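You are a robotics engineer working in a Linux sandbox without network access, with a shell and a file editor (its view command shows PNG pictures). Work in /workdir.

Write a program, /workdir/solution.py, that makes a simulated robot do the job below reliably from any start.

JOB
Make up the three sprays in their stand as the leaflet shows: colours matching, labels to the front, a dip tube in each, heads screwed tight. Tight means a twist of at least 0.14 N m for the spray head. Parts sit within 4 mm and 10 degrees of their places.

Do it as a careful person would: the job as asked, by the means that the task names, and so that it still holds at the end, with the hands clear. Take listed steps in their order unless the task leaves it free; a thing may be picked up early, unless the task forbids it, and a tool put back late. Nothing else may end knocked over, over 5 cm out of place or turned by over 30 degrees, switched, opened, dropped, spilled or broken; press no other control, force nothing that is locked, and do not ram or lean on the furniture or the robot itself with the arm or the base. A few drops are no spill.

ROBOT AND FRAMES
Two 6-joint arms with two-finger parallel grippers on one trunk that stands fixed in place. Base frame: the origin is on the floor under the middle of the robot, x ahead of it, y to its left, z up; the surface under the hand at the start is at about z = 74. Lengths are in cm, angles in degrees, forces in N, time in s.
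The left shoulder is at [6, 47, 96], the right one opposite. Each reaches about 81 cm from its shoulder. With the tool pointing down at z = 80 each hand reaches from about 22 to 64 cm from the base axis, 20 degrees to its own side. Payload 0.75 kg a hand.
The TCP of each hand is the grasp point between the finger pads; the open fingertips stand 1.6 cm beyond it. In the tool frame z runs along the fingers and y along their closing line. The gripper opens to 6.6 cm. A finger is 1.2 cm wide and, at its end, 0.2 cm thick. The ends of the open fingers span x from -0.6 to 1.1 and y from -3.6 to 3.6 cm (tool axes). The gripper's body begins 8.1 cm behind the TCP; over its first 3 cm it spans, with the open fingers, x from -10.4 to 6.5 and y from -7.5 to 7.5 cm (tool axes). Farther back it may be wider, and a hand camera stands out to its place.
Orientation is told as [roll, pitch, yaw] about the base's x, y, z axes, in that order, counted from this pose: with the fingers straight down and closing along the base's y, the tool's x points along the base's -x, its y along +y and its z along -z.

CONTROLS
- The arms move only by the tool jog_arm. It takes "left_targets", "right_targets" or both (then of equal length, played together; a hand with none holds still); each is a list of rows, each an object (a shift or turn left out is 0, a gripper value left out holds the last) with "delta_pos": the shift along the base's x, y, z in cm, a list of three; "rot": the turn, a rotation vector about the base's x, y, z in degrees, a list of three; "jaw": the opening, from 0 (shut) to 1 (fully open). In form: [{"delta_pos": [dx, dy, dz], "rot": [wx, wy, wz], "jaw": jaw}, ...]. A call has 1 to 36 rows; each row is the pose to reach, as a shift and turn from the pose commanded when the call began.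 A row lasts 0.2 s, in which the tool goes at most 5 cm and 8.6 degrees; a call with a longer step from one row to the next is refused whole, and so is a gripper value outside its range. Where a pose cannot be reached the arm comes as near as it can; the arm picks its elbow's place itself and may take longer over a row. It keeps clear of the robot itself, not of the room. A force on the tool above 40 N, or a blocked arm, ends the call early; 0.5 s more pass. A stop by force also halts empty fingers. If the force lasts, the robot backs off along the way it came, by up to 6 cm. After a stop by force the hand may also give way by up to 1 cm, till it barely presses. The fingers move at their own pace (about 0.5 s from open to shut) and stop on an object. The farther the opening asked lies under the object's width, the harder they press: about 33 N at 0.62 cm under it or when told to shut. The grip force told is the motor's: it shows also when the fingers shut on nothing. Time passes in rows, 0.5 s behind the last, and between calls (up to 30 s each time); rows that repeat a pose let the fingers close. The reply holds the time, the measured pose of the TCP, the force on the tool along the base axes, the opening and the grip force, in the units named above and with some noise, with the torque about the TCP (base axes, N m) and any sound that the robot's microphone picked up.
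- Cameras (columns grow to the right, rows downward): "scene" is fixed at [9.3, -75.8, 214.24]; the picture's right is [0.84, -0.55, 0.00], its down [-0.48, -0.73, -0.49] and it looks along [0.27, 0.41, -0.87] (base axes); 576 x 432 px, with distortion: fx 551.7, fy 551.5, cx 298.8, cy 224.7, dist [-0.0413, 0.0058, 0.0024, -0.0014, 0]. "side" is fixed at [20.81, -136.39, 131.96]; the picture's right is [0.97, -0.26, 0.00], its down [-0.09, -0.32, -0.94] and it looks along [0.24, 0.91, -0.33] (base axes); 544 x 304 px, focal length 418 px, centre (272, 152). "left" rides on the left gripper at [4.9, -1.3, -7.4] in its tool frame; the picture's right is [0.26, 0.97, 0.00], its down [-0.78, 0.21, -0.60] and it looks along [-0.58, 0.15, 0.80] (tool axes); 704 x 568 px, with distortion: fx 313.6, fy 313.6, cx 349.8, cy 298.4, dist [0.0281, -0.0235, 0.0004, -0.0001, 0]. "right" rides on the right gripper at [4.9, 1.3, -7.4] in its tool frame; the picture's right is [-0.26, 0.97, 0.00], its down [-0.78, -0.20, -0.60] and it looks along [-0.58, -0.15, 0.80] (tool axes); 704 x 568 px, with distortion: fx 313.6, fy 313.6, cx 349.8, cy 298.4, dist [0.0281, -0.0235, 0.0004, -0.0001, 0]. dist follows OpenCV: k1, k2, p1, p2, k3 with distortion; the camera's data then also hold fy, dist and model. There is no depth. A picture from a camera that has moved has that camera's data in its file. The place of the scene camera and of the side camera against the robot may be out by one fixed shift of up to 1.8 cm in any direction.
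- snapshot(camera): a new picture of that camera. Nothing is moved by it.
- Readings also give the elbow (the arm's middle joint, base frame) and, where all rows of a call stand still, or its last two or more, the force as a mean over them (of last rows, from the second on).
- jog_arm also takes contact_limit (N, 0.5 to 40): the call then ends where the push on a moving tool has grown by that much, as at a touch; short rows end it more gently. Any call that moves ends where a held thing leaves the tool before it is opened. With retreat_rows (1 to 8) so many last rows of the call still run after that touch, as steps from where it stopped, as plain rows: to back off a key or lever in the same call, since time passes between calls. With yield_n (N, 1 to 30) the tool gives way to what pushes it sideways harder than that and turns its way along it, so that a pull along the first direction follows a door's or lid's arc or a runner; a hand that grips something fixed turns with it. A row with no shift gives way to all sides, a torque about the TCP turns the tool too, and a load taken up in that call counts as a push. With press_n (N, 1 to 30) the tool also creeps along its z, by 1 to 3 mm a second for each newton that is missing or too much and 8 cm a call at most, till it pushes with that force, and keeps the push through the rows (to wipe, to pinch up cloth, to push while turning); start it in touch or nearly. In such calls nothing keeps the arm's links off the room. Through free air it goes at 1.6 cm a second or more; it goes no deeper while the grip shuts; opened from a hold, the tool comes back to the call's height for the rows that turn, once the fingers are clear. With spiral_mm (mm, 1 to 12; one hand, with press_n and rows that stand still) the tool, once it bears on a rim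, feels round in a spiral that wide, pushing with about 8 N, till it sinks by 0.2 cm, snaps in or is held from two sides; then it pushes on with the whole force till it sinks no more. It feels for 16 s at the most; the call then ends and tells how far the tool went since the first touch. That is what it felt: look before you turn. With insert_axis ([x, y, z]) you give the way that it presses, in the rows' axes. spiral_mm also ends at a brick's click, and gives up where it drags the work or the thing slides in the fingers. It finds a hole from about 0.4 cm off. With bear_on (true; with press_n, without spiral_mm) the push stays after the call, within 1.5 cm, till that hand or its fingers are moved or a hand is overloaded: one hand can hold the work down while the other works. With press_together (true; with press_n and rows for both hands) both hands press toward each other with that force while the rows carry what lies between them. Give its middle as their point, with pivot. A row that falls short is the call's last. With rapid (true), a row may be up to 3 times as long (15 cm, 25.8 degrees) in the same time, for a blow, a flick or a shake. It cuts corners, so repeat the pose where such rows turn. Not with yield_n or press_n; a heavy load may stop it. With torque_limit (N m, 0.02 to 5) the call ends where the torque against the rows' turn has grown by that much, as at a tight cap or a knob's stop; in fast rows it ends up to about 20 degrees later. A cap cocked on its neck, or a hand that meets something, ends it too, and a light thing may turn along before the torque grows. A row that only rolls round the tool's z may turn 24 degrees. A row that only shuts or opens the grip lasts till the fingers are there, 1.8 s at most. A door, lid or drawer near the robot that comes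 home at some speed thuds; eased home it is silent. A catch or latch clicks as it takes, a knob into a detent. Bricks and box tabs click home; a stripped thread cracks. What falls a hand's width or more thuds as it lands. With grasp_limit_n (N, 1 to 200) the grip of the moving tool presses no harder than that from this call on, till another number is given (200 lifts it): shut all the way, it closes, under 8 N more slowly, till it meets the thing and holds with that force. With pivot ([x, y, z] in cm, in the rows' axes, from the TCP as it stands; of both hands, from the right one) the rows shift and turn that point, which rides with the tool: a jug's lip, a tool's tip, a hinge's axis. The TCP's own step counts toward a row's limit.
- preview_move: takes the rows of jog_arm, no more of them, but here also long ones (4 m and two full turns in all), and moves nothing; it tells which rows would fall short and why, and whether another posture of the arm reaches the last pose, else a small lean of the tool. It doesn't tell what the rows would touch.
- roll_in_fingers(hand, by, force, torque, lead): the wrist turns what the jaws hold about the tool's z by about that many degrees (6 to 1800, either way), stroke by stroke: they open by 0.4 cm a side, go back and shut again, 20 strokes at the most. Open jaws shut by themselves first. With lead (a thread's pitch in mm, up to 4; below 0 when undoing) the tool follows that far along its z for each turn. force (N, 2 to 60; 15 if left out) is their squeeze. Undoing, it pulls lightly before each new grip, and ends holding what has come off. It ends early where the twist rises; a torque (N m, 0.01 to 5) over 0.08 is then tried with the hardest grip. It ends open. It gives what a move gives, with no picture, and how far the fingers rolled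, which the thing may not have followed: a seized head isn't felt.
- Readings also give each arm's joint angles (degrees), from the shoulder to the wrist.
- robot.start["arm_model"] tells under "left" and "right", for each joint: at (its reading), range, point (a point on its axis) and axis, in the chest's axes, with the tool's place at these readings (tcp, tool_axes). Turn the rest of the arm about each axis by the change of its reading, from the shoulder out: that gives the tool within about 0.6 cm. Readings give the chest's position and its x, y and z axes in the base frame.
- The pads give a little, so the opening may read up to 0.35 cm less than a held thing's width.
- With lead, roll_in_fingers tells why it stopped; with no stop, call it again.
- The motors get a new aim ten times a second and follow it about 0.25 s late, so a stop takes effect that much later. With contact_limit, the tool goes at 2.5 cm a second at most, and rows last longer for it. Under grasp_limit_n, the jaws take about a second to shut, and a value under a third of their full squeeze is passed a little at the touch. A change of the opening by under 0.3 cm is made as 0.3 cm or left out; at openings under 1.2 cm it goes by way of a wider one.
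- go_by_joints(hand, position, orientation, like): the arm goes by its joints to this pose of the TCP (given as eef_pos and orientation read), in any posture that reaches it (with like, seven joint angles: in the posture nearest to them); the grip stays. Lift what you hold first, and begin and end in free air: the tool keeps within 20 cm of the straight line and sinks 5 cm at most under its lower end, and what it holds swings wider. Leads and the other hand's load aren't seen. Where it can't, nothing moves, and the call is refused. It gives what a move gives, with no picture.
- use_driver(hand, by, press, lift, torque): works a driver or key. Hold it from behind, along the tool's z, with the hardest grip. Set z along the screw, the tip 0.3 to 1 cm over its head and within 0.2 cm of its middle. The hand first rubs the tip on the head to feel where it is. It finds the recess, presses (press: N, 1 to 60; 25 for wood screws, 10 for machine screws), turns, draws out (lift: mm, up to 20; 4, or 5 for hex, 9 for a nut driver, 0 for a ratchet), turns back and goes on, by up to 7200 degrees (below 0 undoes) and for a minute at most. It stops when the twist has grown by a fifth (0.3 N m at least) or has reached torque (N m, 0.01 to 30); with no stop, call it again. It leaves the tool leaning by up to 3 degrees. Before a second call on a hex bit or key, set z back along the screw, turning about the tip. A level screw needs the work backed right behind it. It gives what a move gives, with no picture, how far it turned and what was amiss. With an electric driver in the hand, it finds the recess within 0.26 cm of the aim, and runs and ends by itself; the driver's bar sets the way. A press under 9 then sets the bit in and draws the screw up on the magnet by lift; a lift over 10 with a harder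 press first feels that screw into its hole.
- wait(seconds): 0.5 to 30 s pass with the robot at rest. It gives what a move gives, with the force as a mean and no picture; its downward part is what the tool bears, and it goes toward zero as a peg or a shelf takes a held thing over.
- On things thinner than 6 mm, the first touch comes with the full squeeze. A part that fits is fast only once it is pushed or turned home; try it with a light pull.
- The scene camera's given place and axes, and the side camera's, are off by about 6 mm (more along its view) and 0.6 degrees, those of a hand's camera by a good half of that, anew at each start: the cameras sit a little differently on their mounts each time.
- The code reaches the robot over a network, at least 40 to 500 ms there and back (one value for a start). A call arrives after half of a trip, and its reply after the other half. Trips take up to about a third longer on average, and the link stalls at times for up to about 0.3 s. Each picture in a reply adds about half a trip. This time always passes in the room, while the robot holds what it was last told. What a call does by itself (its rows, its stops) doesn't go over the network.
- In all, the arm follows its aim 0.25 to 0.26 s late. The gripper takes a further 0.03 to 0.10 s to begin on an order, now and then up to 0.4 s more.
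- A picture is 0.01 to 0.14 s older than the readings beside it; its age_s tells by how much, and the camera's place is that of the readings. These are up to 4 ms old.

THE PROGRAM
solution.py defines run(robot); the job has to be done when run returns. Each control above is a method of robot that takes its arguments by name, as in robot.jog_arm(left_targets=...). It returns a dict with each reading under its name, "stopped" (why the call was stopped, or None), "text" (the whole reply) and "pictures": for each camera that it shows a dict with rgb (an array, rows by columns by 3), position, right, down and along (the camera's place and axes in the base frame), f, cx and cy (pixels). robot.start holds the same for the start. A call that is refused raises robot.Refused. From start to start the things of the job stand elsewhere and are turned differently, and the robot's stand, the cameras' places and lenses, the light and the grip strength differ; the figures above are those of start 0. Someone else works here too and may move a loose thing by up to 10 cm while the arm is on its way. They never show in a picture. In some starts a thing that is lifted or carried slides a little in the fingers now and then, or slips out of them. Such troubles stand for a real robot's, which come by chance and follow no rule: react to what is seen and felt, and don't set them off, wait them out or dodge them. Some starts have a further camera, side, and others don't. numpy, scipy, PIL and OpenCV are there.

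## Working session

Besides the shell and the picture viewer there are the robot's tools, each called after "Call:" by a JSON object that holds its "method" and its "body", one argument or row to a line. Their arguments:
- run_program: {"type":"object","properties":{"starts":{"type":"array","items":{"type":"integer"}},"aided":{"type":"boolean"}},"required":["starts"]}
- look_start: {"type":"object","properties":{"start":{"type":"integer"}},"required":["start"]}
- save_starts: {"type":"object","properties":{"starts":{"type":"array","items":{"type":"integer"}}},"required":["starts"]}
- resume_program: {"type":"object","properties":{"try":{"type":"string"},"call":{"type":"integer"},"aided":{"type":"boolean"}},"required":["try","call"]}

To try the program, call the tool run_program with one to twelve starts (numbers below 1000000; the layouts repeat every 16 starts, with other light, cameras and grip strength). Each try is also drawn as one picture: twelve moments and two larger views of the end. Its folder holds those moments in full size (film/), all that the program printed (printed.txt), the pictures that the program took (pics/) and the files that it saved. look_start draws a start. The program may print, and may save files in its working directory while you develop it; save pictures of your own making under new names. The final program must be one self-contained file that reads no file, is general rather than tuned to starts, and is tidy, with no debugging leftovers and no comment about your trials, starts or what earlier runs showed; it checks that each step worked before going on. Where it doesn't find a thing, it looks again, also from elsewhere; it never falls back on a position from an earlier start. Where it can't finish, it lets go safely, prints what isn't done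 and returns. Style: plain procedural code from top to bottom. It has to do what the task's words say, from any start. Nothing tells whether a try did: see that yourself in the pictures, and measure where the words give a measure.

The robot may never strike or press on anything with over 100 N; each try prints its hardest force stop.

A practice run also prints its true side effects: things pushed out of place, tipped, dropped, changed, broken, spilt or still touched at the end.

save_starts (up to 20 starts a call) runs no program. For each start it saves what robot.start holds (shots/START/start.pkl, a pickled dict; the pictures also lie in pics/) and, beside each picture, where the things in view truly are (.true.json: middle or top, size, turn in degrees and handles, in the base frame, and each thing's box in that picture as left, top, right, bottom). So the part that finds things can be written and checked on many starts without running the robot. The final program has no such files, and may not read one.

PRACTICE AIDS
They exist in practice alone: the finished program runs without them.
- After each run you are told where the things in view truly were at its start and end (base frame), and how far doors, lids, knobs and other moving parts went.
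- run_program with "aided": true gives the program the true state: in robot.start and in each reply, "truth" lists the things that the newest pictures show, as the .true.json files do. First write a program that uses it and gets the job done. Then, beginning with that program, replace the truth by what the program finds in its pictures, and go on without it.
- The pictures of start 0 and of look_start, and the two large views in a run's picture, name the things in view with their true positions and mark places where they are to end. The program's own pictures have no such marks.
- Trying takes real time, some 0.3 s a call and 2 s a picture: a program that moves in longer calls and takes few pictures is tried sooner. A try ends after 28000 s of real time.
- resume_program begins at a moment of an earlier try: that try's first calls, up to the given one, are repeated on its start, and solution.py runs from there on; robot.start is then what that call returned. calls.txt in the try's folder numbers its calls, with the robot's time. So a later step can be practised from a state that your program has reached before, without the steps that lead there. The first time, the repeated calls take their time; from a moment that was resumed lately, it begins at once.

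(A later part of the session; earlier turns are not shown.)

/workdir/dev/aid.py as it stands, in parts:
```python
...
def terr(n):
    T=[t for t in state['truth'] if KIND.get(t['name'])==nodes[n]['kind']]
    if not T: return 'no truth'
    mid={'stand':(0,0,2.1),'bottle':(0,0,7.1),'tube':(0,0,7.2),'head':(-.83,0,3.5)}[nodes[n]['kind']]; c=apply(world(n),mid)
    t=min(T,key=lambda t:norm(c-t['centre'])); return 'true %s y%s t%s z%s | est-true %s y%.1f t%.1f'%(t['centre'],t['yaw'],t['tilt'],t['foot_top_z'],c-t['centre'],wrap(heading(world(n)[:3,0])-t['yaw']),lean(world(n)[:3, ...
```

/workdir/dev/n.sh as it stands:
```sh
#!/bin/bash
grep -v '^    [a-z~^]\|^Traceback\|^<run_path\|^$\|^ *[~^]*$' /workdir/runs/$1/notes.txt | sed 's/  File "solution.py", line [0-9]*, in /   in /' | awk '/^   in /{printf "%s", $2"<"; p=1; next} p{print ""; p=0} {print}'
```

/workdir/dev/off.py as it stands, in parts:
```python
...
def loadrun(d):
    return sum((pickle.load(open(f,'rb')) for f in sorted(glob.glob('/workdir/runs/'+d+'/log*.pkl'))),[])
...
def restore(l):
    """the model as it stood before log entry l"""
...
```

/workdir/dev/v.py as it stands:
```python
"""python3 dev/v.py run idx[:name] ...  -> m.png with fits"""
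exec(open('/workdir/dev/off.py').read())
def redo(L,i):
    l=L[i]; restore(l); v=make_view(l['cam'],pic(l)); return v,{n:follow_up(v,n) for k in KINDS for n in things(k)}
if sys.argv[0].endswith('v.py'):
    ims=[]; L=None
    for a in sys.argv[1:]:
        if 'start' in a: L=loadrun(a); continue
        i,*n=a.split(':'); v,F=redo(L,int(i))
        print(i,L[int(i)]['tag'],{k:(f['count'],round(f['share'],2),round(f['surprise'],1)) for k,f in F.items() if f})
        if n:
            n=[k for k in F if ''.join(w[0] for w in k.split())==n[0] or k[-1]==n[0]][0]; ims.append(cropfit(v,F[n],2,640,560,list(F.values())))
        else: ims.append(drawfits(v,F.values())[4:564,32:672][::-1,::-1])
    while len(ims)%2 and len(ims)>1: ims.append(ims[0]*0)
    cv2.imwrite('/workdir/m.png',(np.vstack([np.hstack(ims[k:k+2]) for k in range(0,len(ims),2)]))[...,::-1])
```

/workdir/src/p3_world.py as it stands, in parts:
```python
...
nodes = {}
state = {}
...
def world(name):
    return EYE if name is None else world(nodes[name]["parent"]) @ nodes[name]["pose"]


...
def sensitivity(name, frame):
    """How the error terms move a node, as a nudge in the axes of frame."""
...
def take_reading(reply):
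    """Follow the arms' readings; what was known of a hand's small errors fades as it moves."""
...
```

View /workdir/m.png

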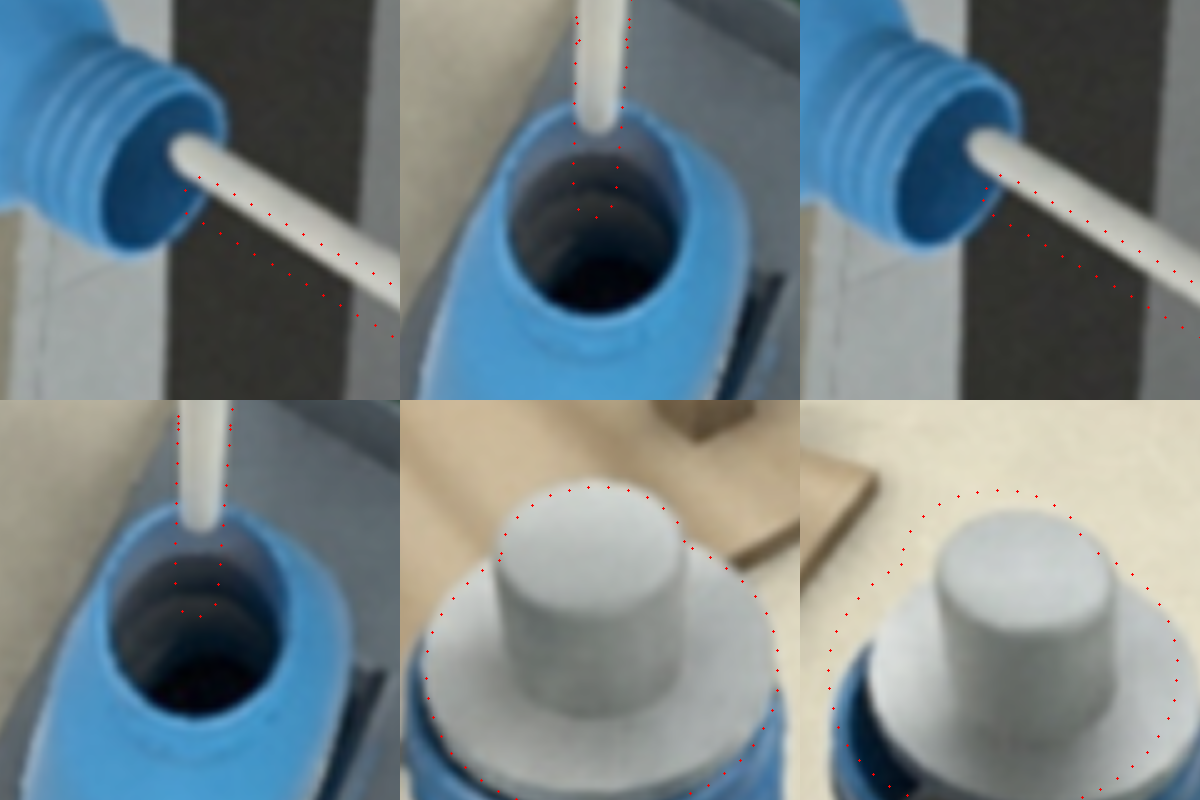

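```bash
cd /workdir; dev/n.sh 021_start62 | grep -v "^   #" | cut -c1-170 | head -60; dev/n.sh 021_start62 | grep -B16 -m1 -A14 RETRY | cut -c1-170
```

```text
c27 t40 pull right 0 7 [46.06 -2.11] to [34.28 -3.24] yaw 8 cost 13.2 left 0.0 tilt 8
c38 t78 pulled [-1.73  0.53  0.  ] [17.9, 13.8, -7.9] 4.96 None
c39 t80 pulled [0.11 0.04 0.  ] [14.3, 10.0, -8.1] 4.92 None
c45 t87 pull right 2 6 [34.26 -3.32] to [34.87 -8.17] yaw -20 cost 5.2 left 0.0 tilt 22
c57 t104 pulled [ 0.92 -0.79  0.  ] [6.5, 18.0, -13.3] 5.0 None
c58 t106 pulled [ 0.31 -0.07  0.  ] [-3.7, 5.1, -15.4] 5.0 None
c67 t118 carry pink bottle left bottle to None [36.  2.] cost 5.8 tilt 0
c114 t184 lowered pink bottle [-0.22  0.25  0.06 -0.25 -0.13 -0.5 ]
        true [35.3, 1.8, 81.4] y1.0 t2 z[74.2, 88.6] | est-true [ 0.48  0.09 -0.8 ] y-0.9 t0.3
c119 t190 placed pink bottle [ 0.11 -0.01  1.09 -0.19 -0.13 -0.02]
        true [35.5, 1.7, 81.1] y0.0 t0 z[74.0, 88.2] | est-true [ 0.31  0.16 -0.02] y1.1 t0.1
c119 t190 carry pink bottle right bottle to stand [11.2  0. ] cost 0.3 tilt -8
c151 t234 RETRY pink bottle 2.6771863641051254 2.24
c163 t246 RETRY pink bottle 2.624682175153538 2.24
c176 t258 RETRY pink bottle 2.697336925176643 2.26
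c177 t259 TROUBLE the pink bottle did not go into its seat
work<next_step<carry<place<lower<
c205 t308 carry pink bottle right bottle to stand [11.2  0. ] cost 0.8 tilt -15
c220 t328 RETRY pink bottle 2.6889877378221883 2.26
c236 t342 RETRY pink bottle 2.70197978036407 2.26
c252 t356 RETRY pink bottle 2.7422035902007167 2.26
c253 t358 TROUBLE the pink bottle did not go into its seat
work<next_step<carry<place<lower<
c280 t399 carry pink bottle right bottle to stand [11.2  0. ] cost 5.7 tilt -22
c296 t421 RETRY pink bottle 2.6930395831173115 2.26
c307 t431 RETRY pink bottle 2.641886579276701 2.26
c319 t442 RETRY pink bottle 2.754597624277764 2.26
c320 t443 TROUBLE the pink bottle did not go into its seat
work<next_step<carry<place<lower<
c347 t487 carry pink bottle right bottle to None [ 52. -26.] cost 6.4 tilt -30
c361 t511 lowered pink bottle [-0.34 -0.02 -0.07  0.32 -0.13 -0.1 ]
        true [51.7, -26.4, 81.1] y29.0 t1 z[74.0, 88.3] | est-true [ 0.62  0.48 -0.1 ] y0.9 t0.3
c366 t517 placed pink bottle [-0.1   0.01 -0.9  -0.08 -0.02 -0.01]
        true [51.7, -26.3, 81.1] y29.0 t0 z[74.0, 88.2] | est-true [ 0.24  0.26 -0.01] y0.1 t0.1
c366 t517 carry pink bottle right bottle to stand [11.2  0. ] cost 0.0 tilt 0
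c403 t567 lowered pink bottle [-1.03 -0.   -0.47  0.09 -0.15 -0.31]
        true [47.2, -13.5, 82.3] y-17.0 t1 z[75.2, 89.5] | est-true [ 0.43  0.22 -0.29] y-0.5 t1.0
c408 t572 placed pink bottle [ 0.07  0.01 -0.42  0.02  0.05 -0.01]
        true [47.1, -13.4, 82.3] y-17.0 t0 z[75.2, 89.4] | est-true [0.49 0.21 0.01] y-0.5 t0.2
c408 t572 carry green bottle left bottle to stand [0. 0.] cost 4.4 tilt 22
c454 t640 lowered green bottle [-0.09  0.12  0.25  0.08 -0.06 -0.2 ]
        true [36.4, -10.2, 82.3] y-14.0 t0 z[75.2, 89.4] | est-true [ 0.52  0.2  -0.18] y-2.8 t0.2
c459 t646 placed green bottle [ 0.    0.01  0.81  0.01  0.04 -0.  ]
        true [36.4, -10.1, 82.3] y-15.0 t0 z[75.2, 89.4] | est-true [0.47 0.21 0.02] y-1.3 t0.0
c459 t646 carry blue bottle left bottle to stand [-11.2   0. ] cost 0.3 tilt 8
c492 t695 RETRY blue bottle 2.2180125046319574 2.34
c504 t706 RETRY blue bottle 2.194590465171302 2.34
c521 t723 RETRY blue bottle 2.160780434111743 2.34
c522 t724 TROUBLE the blue bottle did not go into its seat
work<next_step<carry<place<lower<
c549 t772 carry blue bottle left bottle to stand [-11.2   0. ] cost 1.7 tilt 22
c564 t798 RETRY blue bottle 2.554417161280938 2.32
c581 t814 lowered blue bottle [-0.61 -0.1   0.71  0.12 -0.46 -0.11]
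        true [25.7, -7.0, 82.3] y-14.0 t1 z[75.2, 89.5] | est-true [ 0.43  0.06 -0.09] y-2.3 t0.8
c586 t820 placed blue bottle [-0.03  0.03  1.24  0.05 -0.06 -0.01]
        true [25.7, -6.8, 82.3] y-14.0 t0 z[75.2, 89.4] | est-true [0.48 0.19 0.01] y-1.8 t0.2
c586 t820 carry dip tube 1 left tube to blue bottle [0. 0.] cost 9.5 tilt 22
c617 t869 lowered dip tube 1 [-0.1  -0.16 -0.56 -0.08 -0.02 -0.19]
        true [25.6, -6.9, 83.3] y-101.0 t0 z[76.1, 90.5] | est-true [ 0.53  0.19 -0.15] y145.0 t0.2
c622 t875 placed dip tube 1 [ 0.02 -0.01 -0.75 -0.01  0.03  0.  ]
   #29 c114 l lower<place: s(116 0.72 1.1) bb(82 1.00 0.6) pb(52 0.98 0.8)
c114 t184 lowered pink bottle [-0.22  0.25  0.06 -0.25 -0.13 -0.5 ]
        true [35.3, 1.8, 81.4] y1.0 t2 z[74.2, 88.6] | est-true [ 0.48  0.09 -0.8 ] y-0.9 t0.3
   #30 c119 l place: s(101 0.94 2.1) bb(111 1.00 0.7) pb(60 1.00 0.8)
c119 t190 placed pink bottle [ 0.11 -0.01  1.09 -0.19 -0.13 -0.02]
        true [35.5, 1.7, 81.1] y0.0 t0 z[74.0, 88.2] | est-true [ 0.31  0.16 -0.02] y1.1 t0.1
c119 t190 carry pink bottle right bottle to stand [11.2  0. ] cost 0.3 tilt -8
   #31 c123 r aim<grasp<pick: s(197 0.94 1.3) bb(72 0.93 0.9) pb(69 1.00 1.6)
   #32 c128 r aim<grasp<pick: s(159 0.61 1.7) bb(60 0.93 0.2) pb(99 0.95 0.8)
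   #33 c132 r aim<grasp<pick: s(158 0.65 0.6) bb(65 0.95 1.7) pb(98 0.94 1.4)
   #34 c136 r pick: s(212 0.71 0.8) bb(84 0.99 0.6) pb(68 0.90 1.2)
   #35 c139 r lower<place: s(90 0.81 0.5) pb(68 0.96 0.2) bh(21 1.00 0.6) gh(65 0.94 0.3) ph(81 0.96 0.3)
   #36 c142 l aim<lower<place: s(179 0.10 0.2) pb(103 1.00 1.8) gh(40 0.96 1.0)
   #37 c144 r aim<lower<place: s(83 0.83 0.2) pb(67 0.90 2.1) bh(21 1.00 0.2) gh(66 0.92 0.3) ph(82 0.94 0.2)
   #38 c148 l aim<lower<place: s(170 0.10 1.3) pb(87 1.00 0.5) gh(40 0.94 0.4)
   #39 c150 r aim<lower<place: s(94 0.82 0.6) pb(65 0.92 1.1) bh(10 0.80 0.3) gh(64 0.92 0.5) ph(75 0.91 0.2)
c151 t234 RETRY pink bottle 2.6771863641051254 2.24
   #40 c154 l aim<lower<place: s(178 0.01 0.5) pb(105 1.00 1.0) gh(39 0.93 0.6)
   #41 c156 r aim<lower<place: s(86 0.83 0.8) pb(68 0.94 1.0) bh(17 1.00 0.5) gh(63 0.89 0.4) ph(78 0.94 0.2)
   #42 c160 l aim<lower<place: s(168 0.01 0.1) pb(87 1.00 0.4) gh(39 0.88 0.5)
   #43 c162 r aim<lower<place: s(92 0.77 1.3) pb(71 0.94 0.7) gh(59 0.86 0.6) ph(71 0.89 0.3)
c163 t246 RETRY pink bottle 2.624682175153538 2.24
   #44 c166 l aim<lower<place: s(176 0.02 0.1) pb(104 1.00 0.7) gh(39 0.96 0.4)
   #45 c168 r aim<lower<place: s(85 0.80 0.8) pb(76 0.92 0.9) gh(55 0.89 0.3) ph(74 0.96 0.4)
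   #46 c173 l aim<lower<place: s(168 0.01 0.2) pb(85 1.00 0.4) gh(37 0.96 0.4)
   #47 c175 r aim<lower<place: s(87 0.82 0.6) pb(74 0.95 0.5) gh(59 0.83 0.7) ph(73 0.89 0.5)
c176 t258 RETRY pink bottle 2.697336925176643 2.26
c177 t259 TROUBLE the pink bottle did not go into its seat
work<next_step<carry<place<lower<
c205 t308 carry pink bottle right bottle to stand [11.2  0. ] cost 0.8 tilt -15
   #56 c208 r lower<place: s(86 0.76 0.5) pb(74 0.89 0.6) bh(16 1.00 0.2) gh(57 0.89 0.6) ph(75 0.92 0.4)
```

```bash
cd /workdir; python3 dev/v.py 021_start62 38 39 42 43;  dev/n.sh 021_start62 | grep -A40 "c459 t646 carry" | cut -c1-170
```

```text
38 aim<lower<place {'stand': (170, np.float64(0.1), 1.3), 'pink bottle': (88, np.float64(1.0), 0.5), 'green head': (40, np.float64(0.91), 0.4)}
39 aim<lower<place {'stand': (93, np.float64(0.81), 0.6), 'pink bottle': (66, np.float64(0.89), 1.1), 'blue head': (10, np.float64(0.8), 0.3), 'green head': (64, np.float64(0.92), 0.5), 'pink head': (75, np.float64(0.89), 0.1)}
42 aim<lower<place {'stand': (168, np.float64(0.01), 0.1), 'pink bottle': (87, np.float64(1.0), 0.3), 'green head': (39, np.float64(0.91), 0.4)}
43 aim<lower<place {'stand': (93, np.float64(0.77), 1.4), 'pink bottle': (71, np.float64(0.94), 0.7), 'green head': (59, np.float64(0.9), 0.6), 'pink head': (71, np.float64(0.89), 0.3)}
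c459 t646 carry blue bottle left bottle to stand [-11.2   0. ] cost 0.3 tilt 8
   #136 c464 l aim<grasp<pick: bb(38 1.00 0.5) dt2(67 0.86 0.6) dt3(61 0.95 0.4)
   #137 c468 l aim<grasp<pick: bb(71 0.87 0.9) dt2(90 0.68 0.4) dt3(81 0.93 0.7)
   #138 c472 l pick: bb(50 0.66 1.0) dt1(39 0.82 0.4)
   #139 c475 l lower<place: s(249 0.57 0.5) bb(50 0.68 0.5) gb(72 0.97 0.7) dt2(18 0.94 0.8)
   #140 c478 r aim<lower<place: s(123 0.88 0.9) bb(90 0.82 1.6) gb(69 0.87 0.5) pb(51 0.96 0.5) gh(31 0.79 0.7) dt1(33 0.22 0.1) dt2(13 0.38 0.0) dt3(31 0.06 0.1)
   #141 c480 l aim<lower<place: s(253 0.59 0.4) bb(36 0.72 0.7) gb(73 0.97 1.3) dt2(18 1.00 0.2)
   #142 c483 r aim<lower<place: s(123 0.90 0.3) bb(92 0.87 0.5) gb(69 0.87 0.3) pb(51 0.94 0.4) gh(31 0.81 0.4) dt1(33 0.22 0.1) dt3(28 0.00 0.0)
   #143 c485 l aim<lower<place: s(259 0.53 0.5) bb(35 0.83 0.4) gb(74 0.97 0.4)
   #144 c488 r aim<lower<place: s(122 0.91 0.3) bb(98 0.82 0.4) gb(69 0.87 0.3) pb(51 0.90 0.3) gh(31 0.79 0.3) dt1(33 0.22 0.1) dt2(15 0.33 0.1) dt3(31 0.12 0.0)
   #145 c490 l aim<lower<place: s(248 0.52 0.4) bb(34 0.88 0.4) gb(72 0.97 0.3)
c492 t695 RETRY blue bottle 2.2180125046319574 2.34
   #146 c495 r aim<lower<place: s(122 0.89 0.3) bb(96 0.81 1.5) gb(69 0.87 0.2) pb(51 0.92 0.4) gh(31 0.81 0.3) dt1(33 0.22 0.0) dt3(30 0.06 0.0)
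   #147 c497 l aim<lower<place: s(253 0.51 0.5) bb(30 0.93 1.0) gb(73 0.97 0.3)
   #148 c500 r aim<lower<place: s(122 0.89 0.3) bb(100 0.78 0.8) gb(69 0.87 0.2) pb(51 0.96 0.3) gh(31 0.81 0.2) dt1(33 0.22 0.0) dt2(12 0.00 0.0) dt3(31 0.12 0.0)
   #149 c502 l aim<lower<place: s(194 0.66 0.5) bb(29 0.97 0.4) gb(83 1.00 0.4)
c504 t706 RETRY blue bottle 2.194590465171302 2.34
   #150 c507 r aim<lower<place: s(122 0.89 0.4) bb(95 0.84 1.0) gb(69 0.87 0.2) pb(51 0.94 0.3) gh(31 0.81 0.2) dt1(33 0.26 0.1) dt3(26 0.00 0.0)
   #151 c509 l aim<lower<place: s(255 0.50 1.0) bb(35 0.69 1.1) gb(66 1.00 0.5)
   #152 c512 r aim<lower<place: s(122 0.88 0.4) bb(90 0.89 0.7) gb(69 0.87 0.1) pb(51 0.96 0.3) gh(31 0.81 0.2) dt1(33 0.11 0.0) dt3(29 0.13 0.0)
   #153 c514 l aim<lower<place: s(196 0.65 0.3) bb(33 0.73 0.3) gb(77 1.00 0.4)
   #154 c517 r aim<lower<place: s(120 0.88 0.3) bb(107 0.73 0.7) gb(69 0.87 0.1) pb(50 1.00 0.3) gh(31 0.81 0.2) dt1(33 0.17 0.0) dt2(11 0.00 0.0) dt3(31 0.18 0.1)
   #155 c519 l aim<lower<place: s(192 0.66 1.1) bb(41 0.59 0.1) gb(88 0.99 0.8)
c521 t723 RETRY blue bottle 2.160780434111743 2.34
c522 t724 TROUBLE the blue bottle did not go into its seat
work<next_step<carry<place<lower<
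c549 t772 carry blue bottle left bottle to stand [-11.2   0. ] cost 1.7 tilt 22
   #164 c553 l lower<place: s(196 0.67 0.9) bb(37 0.70 0.5) gb(82 0.98 0.9)
   #165 c556 r aim<lower<place: s(215 0.91 0.7) bb(106 0.71 1.4) gb(41 1.00 0.2) pb(18 0.44 0.0) gh(105 0.82 0.6) dt1(34 0.16 0.3) dt2(25 0.61 0.3) dt3(31 0.56 0.1)
   #166 c558 l aim<lower<place: s(199 0.69 0.9) bb(31 0.77 0.9) gb(82 0.96 0.9)
   #167 c561 r aim<lower<place: s(208 0.89 0.4) bb(106 0.74 0.5) gb(41 1.00 0.2) pb(18 0.44 0.1) gh(105 0.85 0.5) dt1(34 0.30 0.3) dt2(26 0.63 0.1) dt3(31 0.56 0.1)
   #168 c563 l aim<lower<place: s(182 0.69 0.4) bb(27 0.89 0.3) gb(89 0.99 0.6)
c564 t798 RETRY blue bottle 2.554417161280938 2.32
   #169 c567 r aim<lower<place: s(207 0.90 0.3) bb(108 0.71 0.7) gb(41 1.00 0.2) pb(18 0.44 0.1) gh(105 0.86 0.4) dt1(34 0.21 0.2) dt2(26 0.63 0.1) dt3(31 0.56 0.1)
   #170 c569 l aim<lower<place: s(183 0.69 0.5) bb(27 0.89 0.7) gb(81 0.99 0.1)
   #171 c572 r aim<lower<place: s(206 0.91 0.2) bb(108 0.73 0.3) gb(41 1.00 0.2) pb(18 0.44 0.1) gh(105 0.86 0.4) dt1(34 0.16 0.3) dt2(26 0.59 0.0) dt3(31 0.56 0.0)
   #172 c574 l aim<lower<place: s(155 0.66 0.7) bb(27 0.93 0.2) gb(79 0.97 0.3)
   #173 c579 r lower<place: s(167 0.87 0.3) bb(68 0.79 1.0) gb(41 1.00 0.2) pb(18 0.44 0.0) gh(106 0.86 0.4) dt1(34 0.16 0.3) dt2(26 0.59 0.1) dt3(31 0.52 0.0)
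   #174 c581 l lower<place: s(157 0.69 0.2) bb(25 0.72 0.8) gb(25 1.00 0.1)
c581 t814 lowered blue bottle [-0.61 -0.1   0.71  0.12 -0.46 -0.11]
        true [25.7, -7.0, 82.3] y-14.0 t1 z[75.2, 89.5] | est-true [ 0.43  0.06 -0.09] y-2.3 t0.8
```

View /workdir/m.png

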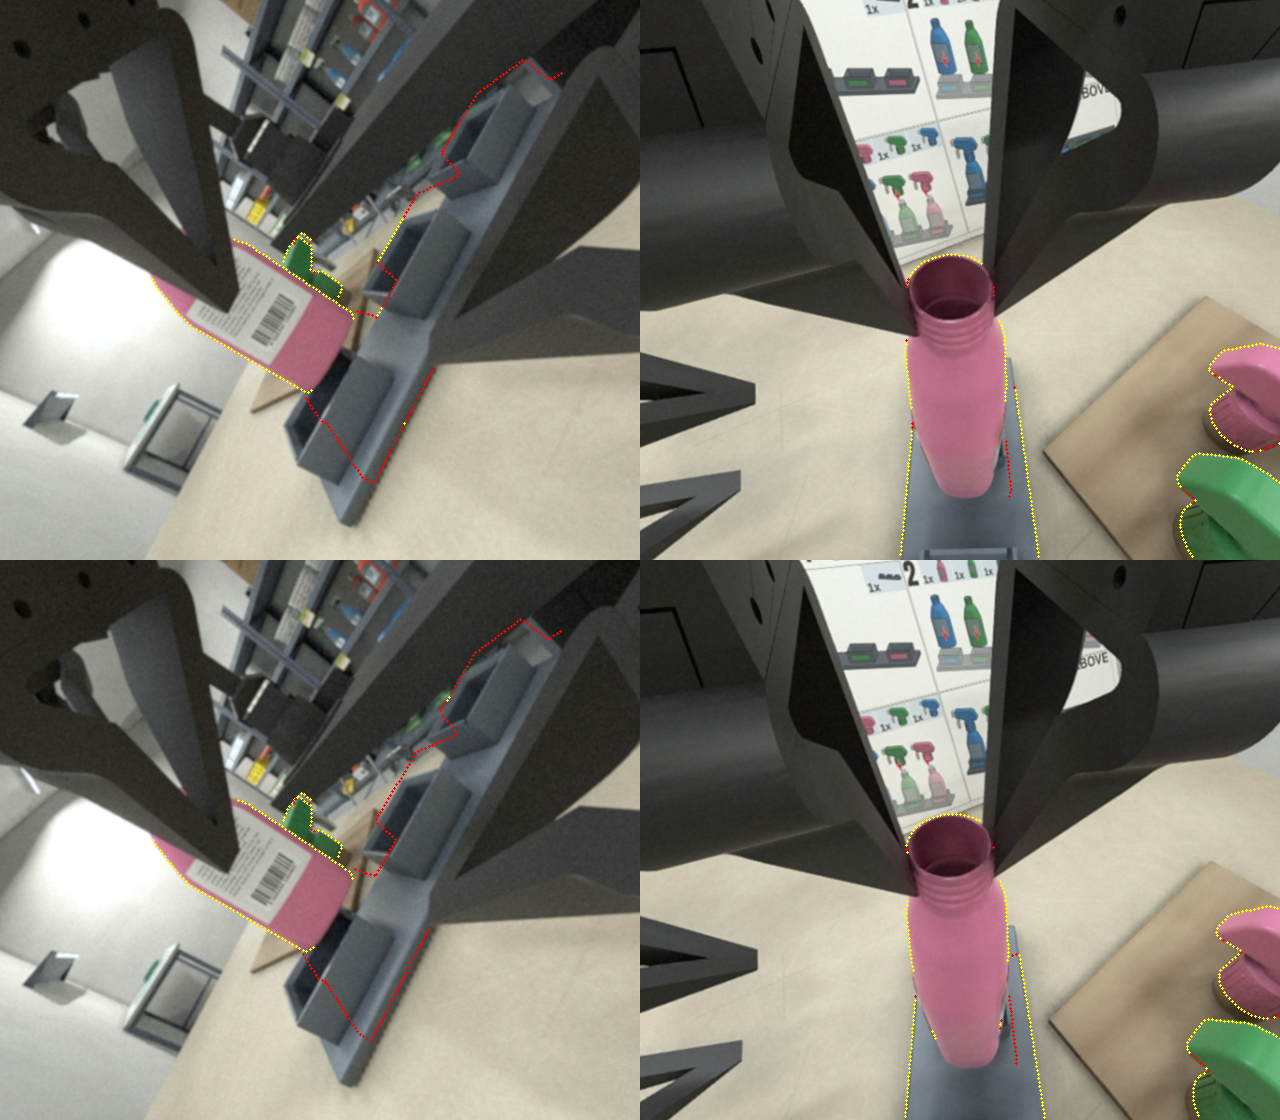

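```bash
cd /workdir; cat dev/trk.py; cat > dev/h.py <<'E'
"""python3 dev/h.py run name a b : estimate and truth of a thing along the log"""
exec(open('/workdir/dev/off.py').read())
L=loadrun(sys.argv[1])
for i in range(int(sys.argv[3]),int(sys.argv[4])):
    l=L[i]; restore(L[i+1]); take_reading(l['read']); state['truth']=l['truth']
    n=[k for k in nodes if 'kind' in nodes[k] and (''.join(w[0] for w in k.split())==sys.argv[2] or k[-1]==sys.argv[2])][0]
    s=sensitivity(n,world(n)) - sensitivity(l['cam'],world(n))
    print(i,'c%d'%l['call'],l['cam'][0],l['tag'][:18],l.get('fits',{}).get(n),terr(n),np.sqrt(np.diag(s@state['cov']@s.T)))
E
python3 dev/h.py 021_start62 s 10 70 | cut -c1-200
```

```text
exec(open('/workdir/dev/off.py').read())
def trace(run):
    C=pickle.load(open('/workdir/runs/%s/calls.pkl'%run,'rb')); Q=lambda r,h: np.array(r[h+'_joint angles'])[[0,1,3,4,5,6]]
    cmd={}; out={h:[] for h in HANDS}; last=None
    for c in C:
        r=c[3]
        if c[1]=='snapshot': continue
        for h in HANDS:
            t=c[2].get(h+'_targets')
            if h not in cmd:
                if t: continue
                cmd[h]=forward(h,Q(r,h)-sag(Q(r,h)))
            if t and 'rot' in t[1]:
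                M=nudge([*t[1]['rot'],0,0,0])@cmd[h]; M[:3,3]=cmd[h][:3,3]+t[1]['delta_pos']; cmd[h]=M
            if r['stopped']: cmd[h]=forward(h,Q(r,h))
            out[h].append((c[0],bool(t),bool(r['stopped']),*Q(r,h),*(Q(r,h)-inverse(h,cmd[h])-sag(Q(r,h)))))
    return {h:np.array(v) for h,v in out.items()}
if sys.argv[0].endswith('trk.py'):
  for s in sys.argv[1:]:
    T=trace(s)
    for h in HANDS:
        A=T[h]; A=A[A[:,1]>0]
        for part_ in np.array_split(A,3): print(s[-2:],h[0],np.nanpercentile(part_[:,9:],3,axis=0),np.nanpercentile(part_[:,9:],97,axis=0))
10 c36 r aim<grasp<pull<dra (287, 0.49, 0.6) true [45.7, -2.3, 76.1] y14.0 t0 z[74.0, 78.2] | est-true [-11.46  -0.9    0.  ] y-6.0 t0.0 [0.36 0.33 4.02 0.63 0.89 0.15]
11 c45 r pull<draw_stand_cl (348, 0.62, 0.9) true [36.0, -3.5, 76.1] y6.0 t0 z[74.0, 78.2] | est-true [-1.74  0.18  0.  ] y0.6 t0.0 [0.33 0.32 0.65 0.64 0.17 0.13]
12 c48 r aim<grasp<pull<dra (359, 0.67, 0.6) true [36.0, -3.5, 76.1] y6.0 t0 z[74.0, 78.2] | est-true [-1.74  0.18  0.  ] y0.4 t0.0 [0.32 0.23 0.25 0.63 0.06 0.07]
13 c51 r aim<grasp<pull<dra (347, 0.66, 0.5) true [36.0, -3.5, 76.1] y6.0 t0 z[74.0, 78.2] | est-true [-1.74  0.18  0.  ] y0.4 t0.0 [0.33 0.24 0.26 0.63 0.08 0.09]
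14 c55 r aim<grasp<pull<dra (327, 0.59, 1.0) true [36.0, -3.5, 76.1] y6.0 t0 z[74.0, 78.2] | est-true [-1.52 -4.64  0.  ] y-26.2 t0.0 [0.34 0.33 4.02 0.63 0.89 0.15]
15 c64 r pull<draw_stand_cl (261, 0.64, 1.1) true [36.3, -10.1, 76.1] y-17.0 t0 z[74.0, 78.2] | est-true [-2.13  1.1  -0.  ] y-0.2 t0.0 [0.27 0.26 0.26 0.62 0.05 0.07]
16 c67 l read_front None true [36.3, -10.1, 76.1] y-17.0 t0 z[74.0, 78.2] | est-true [-2.13  1.09 -0.  ] y-0.2 t0.0 [0.35 0.36 0.48 0.67 0.24 0.28]
17 c71 l aim<grasp<pick None true [36.3, -10.1, 76.1] y-17.0 t0 z[74.0, 78.2] | est-true [-2.13  1.09 -0.  ] y-0.2 t0.0 [0.3  0.31 0.45 0.66 0.18 0.24]
18 c76 l aim<grasp<pick None true [36.3, -10.1, 76.1] y-17.0 t0 z[74.0, 78.2] | est-true [-2.13  1.09 -0.  ] y-0.2 t0.0 [0.28 0.29 0.44 0.66 0.17 0.22]
19 c81 l aim<grasp<pick None true [36.3, -10.1, 76.1] y-17.0 t0 z[74.0, 78.2] | est-true [-2.13  1.09 -0.  ] y-0.2 t0.0 [0.28 0.29 0.44 0.66 0.17 0.22]
20 c86 l aim<grasp<pick None true [36.3, -10.1, 76.1] y-17.0 t0 z[74.0, 78.2] | est-true [-2.13  1.09 -0.  ] y-0.2 t0.0 [0.28 0.29 0.44 0.66 0.17 0.22]
21 c91 l aim<grasp<pick None true [36.3, -10.1, 76.1] y-17.0 t0 z[74.0, 78.2] | est-true [-2.13  1.09 -0.  ] y-0.2 t0.0 [0.29 0.3  0.45 0.66 0.18 0.23]
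22 c95 l pick None true [36.3, -10.1, 76.1] y-17.0 t0 z[74.0, 78.2] | est-true [-2.13  1.09 -0.  ] y-0.2 t0.0 [0.33 0.34 0.46 0.67 0.21 0.27]
23 c98 l lower<place (151, 0.75, 2.0) true [36.3, -10.1, 76.1] y-17.0 t0 z[74.0, 78.2] | est-true [-2.15  1.04  0.  ] y-0.2 t0.0 [0.24 0.28 0.27 0.62 0.05 0.08]
24 c101 r aim<lower<place (418, 0.5, 1.3) true [36.3, -10.1, 76.1] y-17.0 t0 z[74.0, 78.2] | est-true [-2.15  1.04  0.01] y-0.2 t0.0 [0.21 0.33 0.31 0.62 0.15 0.11]
25 c103 l aim<lower<place (152, 0.77, 1.0) true [36.3, -10.1, 76.1] y-17.0 t0 z[74.0, 78.2] | est-true [-2.13  1.03  0.01] y-0.1 t0.1 [0.23 0.27 0.25 0.18 0.06 0.08]
26 c106 r aim<lower<place (416, 0.45, 0.7) true [36.3, -10.1, 76.1] y-17.0 t0 z[74.0, 78.2] | est-true [-2.14  1.03  0.01] y-0.1 t0.1 [0.2  0.32 0.29 0.23 0.14 0.1 ]
27 c108 l aim<lower<place (153, 0.79, 1.0) true [36.3, -10.1, 76.1] y-17.0 t0 z[74.0, 78.2] | est-true [-2.14  1.03  0.01] y-0.1 t0.1 [0.23 0.27 0.25 0.18 0.07 0.09]
28 c112 r lower<place (416, 0.46, 0.8) true [36.3, -10.1, 76.1] y-17.0 t0 z[74.0, 78.2] | est-true [-2.15  1.03  0.01] y-0.1 t0.1 [0.19 0.31 0.28 0.22 0.13 0.1 ]
29 c114 l lower<place (116, 0.72, 1.1) true [36.3, -10.1, 76.1] y-17.0 t0 z[74.0, 78.2] | est-true [-2.17  1.02  0.01] y-0.1 t0.1 [0.25 0.28 0.27 0.19 0.08 0.1 ]
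30 c119 l place (101, 0.94, 2.1) true [36.3, -10.1, 76.1] y-17.0 t0 z[74.0, 78.2] | est-true [-2.16  1.01  0.01] y-0.1 t0.1 [0.33 0.33 0.39 0.24 0.16 0.16]
31 c123 r aim<grasp<pick (197, 0.94, 1.3) true [36.3, -10.1, 76.1] y-17.0 t0 z[74.0, 78.2] | est-true [-2.14  1.02  0.02] y-0.1 t0.0 [0.26 0.28 0.29 0.21 0.1  0.1 ]
32 c128 r aim<grasp<pick (159, 0.61, 1.7) true [36.3, -10.1, 76.1] y-17.0 t0 z[74.0, 78.2] | est-true [-2.11  1.03  0.03] y-0.1 t0.0 [0.22 0.24 0.23 0.19 0.05 0.07]
33 c132 r aim<grasp<pick (158, 0.65, 0.6) true [36.3, -10.1, 76.1] y-17.0 t0 z[74.0, 78.2] | est-true [-2.11  1.03  0.04] y-0.1 t0.1 [0.25 0.26 0.26 0.19 0.08 0.1 ]
34 c136 r pick (212, 0.71, 0.8) true [36.3, -10.1, 76.1] y-17.0 t0 z[74.0, 78.2] | est-true [-2.09  1.03  0.04] y-0.1 t0.1 [0.31 0.31 0.35 0.23 0.14 0.14]
35 c139 r lower<place (90, 0.81, 0.5) true [36.3, -10.1, 76.1] y-17.0 t0 z[74.0, 78.2] | est-true [-2.12  1.03  0.04] y-0.1 t0.1 [0.22 0.24 0.25 0.19 0.06 0.08]
36 c142 l aim<lower<place (179, 0.1, 0.2) true [36.3, -10.1, 76.1] y-17.0 t0 z[74.0, 78.2] | est-true [-2.1   1.02  0.04] y-0.1 t0.1 [0.26 0.36 0.3  0.2  0.15 0.11]
37 c144 r aim<lower<place (83, 0.83, 0.2) true [36.3, -10.1, 76.1] y-17.0 t0 z[74.0, 78.2] | est-true [-2.1   1.02  0.04] y-0.1 t0.1 [0.23 0.25 0.25 0.2  0.08 0.09]
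38 c148 l aim<lower<place (170, 0.1, 1.3) true [36.3, -10.1, 76.1] y-17.0 t0 z[74.0, 78.2] | est-true [-2.1   1.02  0.04] y-0.1 t0.1 [0.26 0.35 0.29 0.19 0.11 0.09]
39 c150 r aim<lower<place (94, 0.82, 0.6) true [36.3, -10.1, 76.1] y-17.0 t0 z[74.0, 78.2] | est-true [-2.1   1.02  0.04] y-0.1 t0.1 [0.24 0.25 0.25 0.19 0.09 0.09]
40 c154 l aim<lower<place (178, 0.01, 0.5) true [36.3, -10.1, 76.1] y-17.0 t0 z[74.0, 78.2] | est-true [-2.1   1.02  0.04] y-0.1 t0.1 [0.25 0.34 0.27 0.19 0.1  0.08]
41 c156 r aim<lower<place (86, 0.83, 0.8) true [36.3, -10.1, 76.1] y-17.0 t0 z[74.0, 78.2] | est-true [-2.09  1.02  0.04] y-0.1 t0.0 [0.23 0.25 0.24 0.19 0.08 0.08]
42 c160 l aim<lower<place (168, 0.01, 0.1) true [36.3, -10.1, 76.1] y-17.0 t0 z[74.0, 78.2] | est-true [-2.09  1.02  0.04] y-0.1 t0.0 [0.25 0.33 0.26 0.19 0.09 0.08]
43 c162 r aim<lower<place (92, 0.77, 1.3) true [36.3, -10.1, 76.1] y-17.0 t0 z[74.0, 78.2] | est-true [-2.09  1.01  0.05] y-0.1 t0.0 [0.24 0.25 0.25 0.19 0.09 0.09]
44 c166 l aim<lower<place (176, 0.02, 0.1) true [36.3, -10.1, 76.1] y-17.0 t0 z[74.0, 78.2] | est-true [-2.09  1.01  0.05] y-0.1 t0.0 [0.24 0.32 0.25 0.19 0.09 0.08]
45 c168 r aim<lower<place (85, 0.8, 0.8) true [36.3, -10.1, 76.1] y-17.0 t0 z[74.0, 78.2] | est-true [-2.09  1.01  0.05] y-0.1 t0.0 [0.24 0.25 0.24 0.19 0.08 0.09]
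46 c173 l aim<lower<place (168, 0.01, 0.2) true [36.3, -10.1, 76.1] y-17.0 t0 z[74.0, 78.2] | est-true [-2.09  1.01  0.05] y-0.1 t0.0 [0.24 0.31 0.25 0.19 0.08 0.07]
47 c175 r aim<lower<place (87, 0.82, 0.6) true [36.3, -10.1, 76.1] y-17.0 t0 z[74.0, 78.2] | est-true [-2.1   1.01  0.05] y-0.1 t0.0 [0.33 0.32 0.36 0.22 0.17 0.14]
48 c183 l survey None true [36.3, -10.1, 76.1] y-17.0 t0 z[74.0, 78.2] | est-true [-2.1   1.01  0.05] y-0.1 t0.0 [0.32 0.33 0.37 0.41 0.23 0.31]
49 c186 l survey None true [36.3, -10.1, 76.1] y-17.0 t0 z[74.0, 78.2] | est-true [-2.1   1.01  0.05] y-0.1 t0.0 [0.32 0.33 0.37 0.36 0.24 0.28]
50 c189 l survey None true [36.3, -10.1, 76.1] y-17.0 t0 z[74.0, 78.2] | est-true [-2.1   1.01  0.05] y-0.1 t0.0 [0.32 0.33 0.37 0.33 0.23 0.23]
51 c192 l survey None true [36.3, -10.1, 76.1] y-17.0 t0 z[74.0, 78.2] | est-true [-2.1   1.01  0.05] y-0.1 t0.0 [0.32 0.33 0.37 0.3  0.23 0.19]
52 c196 r survey None true [36.3, -10.1, 76.1] y-17.0 t0 z[74.0, 78.2] | est-true [-2.1   1.01  0.05] y-0.1 t0.0 [0.32 0.33 0.36 0.36 0.22 0.28]
53 c199 r survey None true [36.3, -10.1, 76.1] y-17.0 t0 z[74.0, 78.2] | est-true [-2.1   1.01  0.05] y-0.1 t0.0 [0.33 0.32 0.36 0.33 0.21 0.23]
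54 c202 r survey None true [36.3, -10.1, 76.1] y-17.0 t0 z[74.0, 78.2] | est-true [-2.1   1.01  0.05] y-0.1 t0.0 [0.33 0.32 0.36 0.29 0.21 0.17]
55 c205 r survey None true [36.3, -10.1, 76.1] y-17.0 t0 z[74.0, 78.2] | est-true [-2.    1.02  0.05] y-0.0 t0.1 [0.33 0.33 0.43 0.33 0.25 0.14]
56 c208 r lower<place (86, 0.76, 0.5) true [36.3, -10.1, 76.1] y-17.0 t0 z[74.0, 78.2] | est-true [-2.    1.01  0.05] y-0.0 t0.1 [0.25 0.27 0.32 0.27 0.08 0.1 ]
57 c211 l aim<lower<place (166, 0.24, 1.3) true [36.3, -10.1, 76.1] y-17.0 t0 z[74.0, 78.2] | est-true [-2.01  1.    0.05] y-0.0 t0.1 [0.26 0.35 0.34 0.27 0.14 0.09]
58 c213 r aim<lower<place (75, 0.85, 0.2) true [36.3, -10.1, 76.1] y-17.0 t0 z[74.0, 78.2] | est-true [-2.    0.99  0.05] y-0.0 t0.1 [0.25 0.27 0.3  0.28 0.09 0.09]
59 c217 l aim<lower<place (140, 0.15, 1.9) true [36.3, -10.1, 76.1] y-17.0 t0 z[74.0, 78.2] | est-true [-2.    0.99  0.05] y-0.0 t0.1 [0.25 0.32 0.31 0.27 0.11 0.08]
60 c219 r aim<lower<place (88, 0.76, 0.5) true [36.3, -10.1, 76.1] y-17.0 t0 z[74.0, 78.2] | est-true [-1.99  0.99  0.05] y-0.0 t0.0 [0.26 0.26 0.28 0.25 0.09 0.09]
61 c223 l aim<lower<place (150, 0.13, 2.0) true [36.3, -10.1, 76.1] y-17.0 t0 z[74.0, 78.2] | est-true [-1.99  0.99  0.05] y-0.0 t0.0 [0.25 0.31 0.29 0.24 0.1  0.07]
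62 c225 r aim<lower<place (82, 0.7, 0.2) true [36.3, -10.1, 76.1] y-17.0 t0 z[74.0, 78.2] | est-true [-1.99  0.99  0.05] y-0.0 t0.0 [0.24 0.25 0.27 0.2  0.08 0.08]
63 c228 l aim<lower<place (153, 0.13, 2.1) true [36.3, -10.1, 76.1] y-17.0 t0 z[74.0, 78.2] | est-true [-1.99  0.99  0.05] y0.0 t0.0 [0.24 0.29 0.27 0.19 0.09 0.07]
64 c230 r aim<lower<place (84, 0.61, 0.5) true [36.3, -10.1, 76.1] y-17.0 t0 z[74.0, 78.2] | est-true [-2.    0.99  0.05] y-0.0 t0.0 [0.25 0.25 0.26 0.19 0.09 0.08]
65 c233 l aim<lower<place (141, 0.11, 2.1) true [36.3, -10.1, 76.1] y-17.0 t0 z[74.0, 78.2] | est-true [-2.    0.99  0.05] y0.0 t0.0 [0.24 0.28 0.26 0.19 0.08 0.07]
66 c235 r aim<lower<place (83, 0.71, 0.3) true [36.3, -10.1, 76.1] y-17.0 t0 z[74.0, 78.2] | est-true [-2.    0.99  0.05] y0.0 t0.0 [0.26 0.26 0.27 0.19 0.09 0.09]
67 c239 l aim<lower<place (152, 0.12, 2.1) true [36.3, -10.1, 76.1] y-17.0 t0 z[74.0, 78.2] | est-true [-2.    0.99  0.05] y0.0 t0.0 [0.24 0.28 0.25 0.19 0.08 0.07]
68 c241 r aim<lower<place (76, 0.62, 0.3) true [36.3, -10.1, 76.1] y-17.0 t0 z[74.0, 78.2] | est-true [-2.    0.99  0.05] y0.0 t0.0 [0.25 0.25 0.26 0.19 0.09 0.08]
69 c244 l aim<lower<place (151, 0.13, 2.2) true [36.3, -10.1, 76.1] y-17.0 t0 z[74.0, 78.2] | est-true [-2.    0.99  0.05] y0.0 t0.0 [0.24 0.27 0.24 0.18 0.07 0.06]
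```

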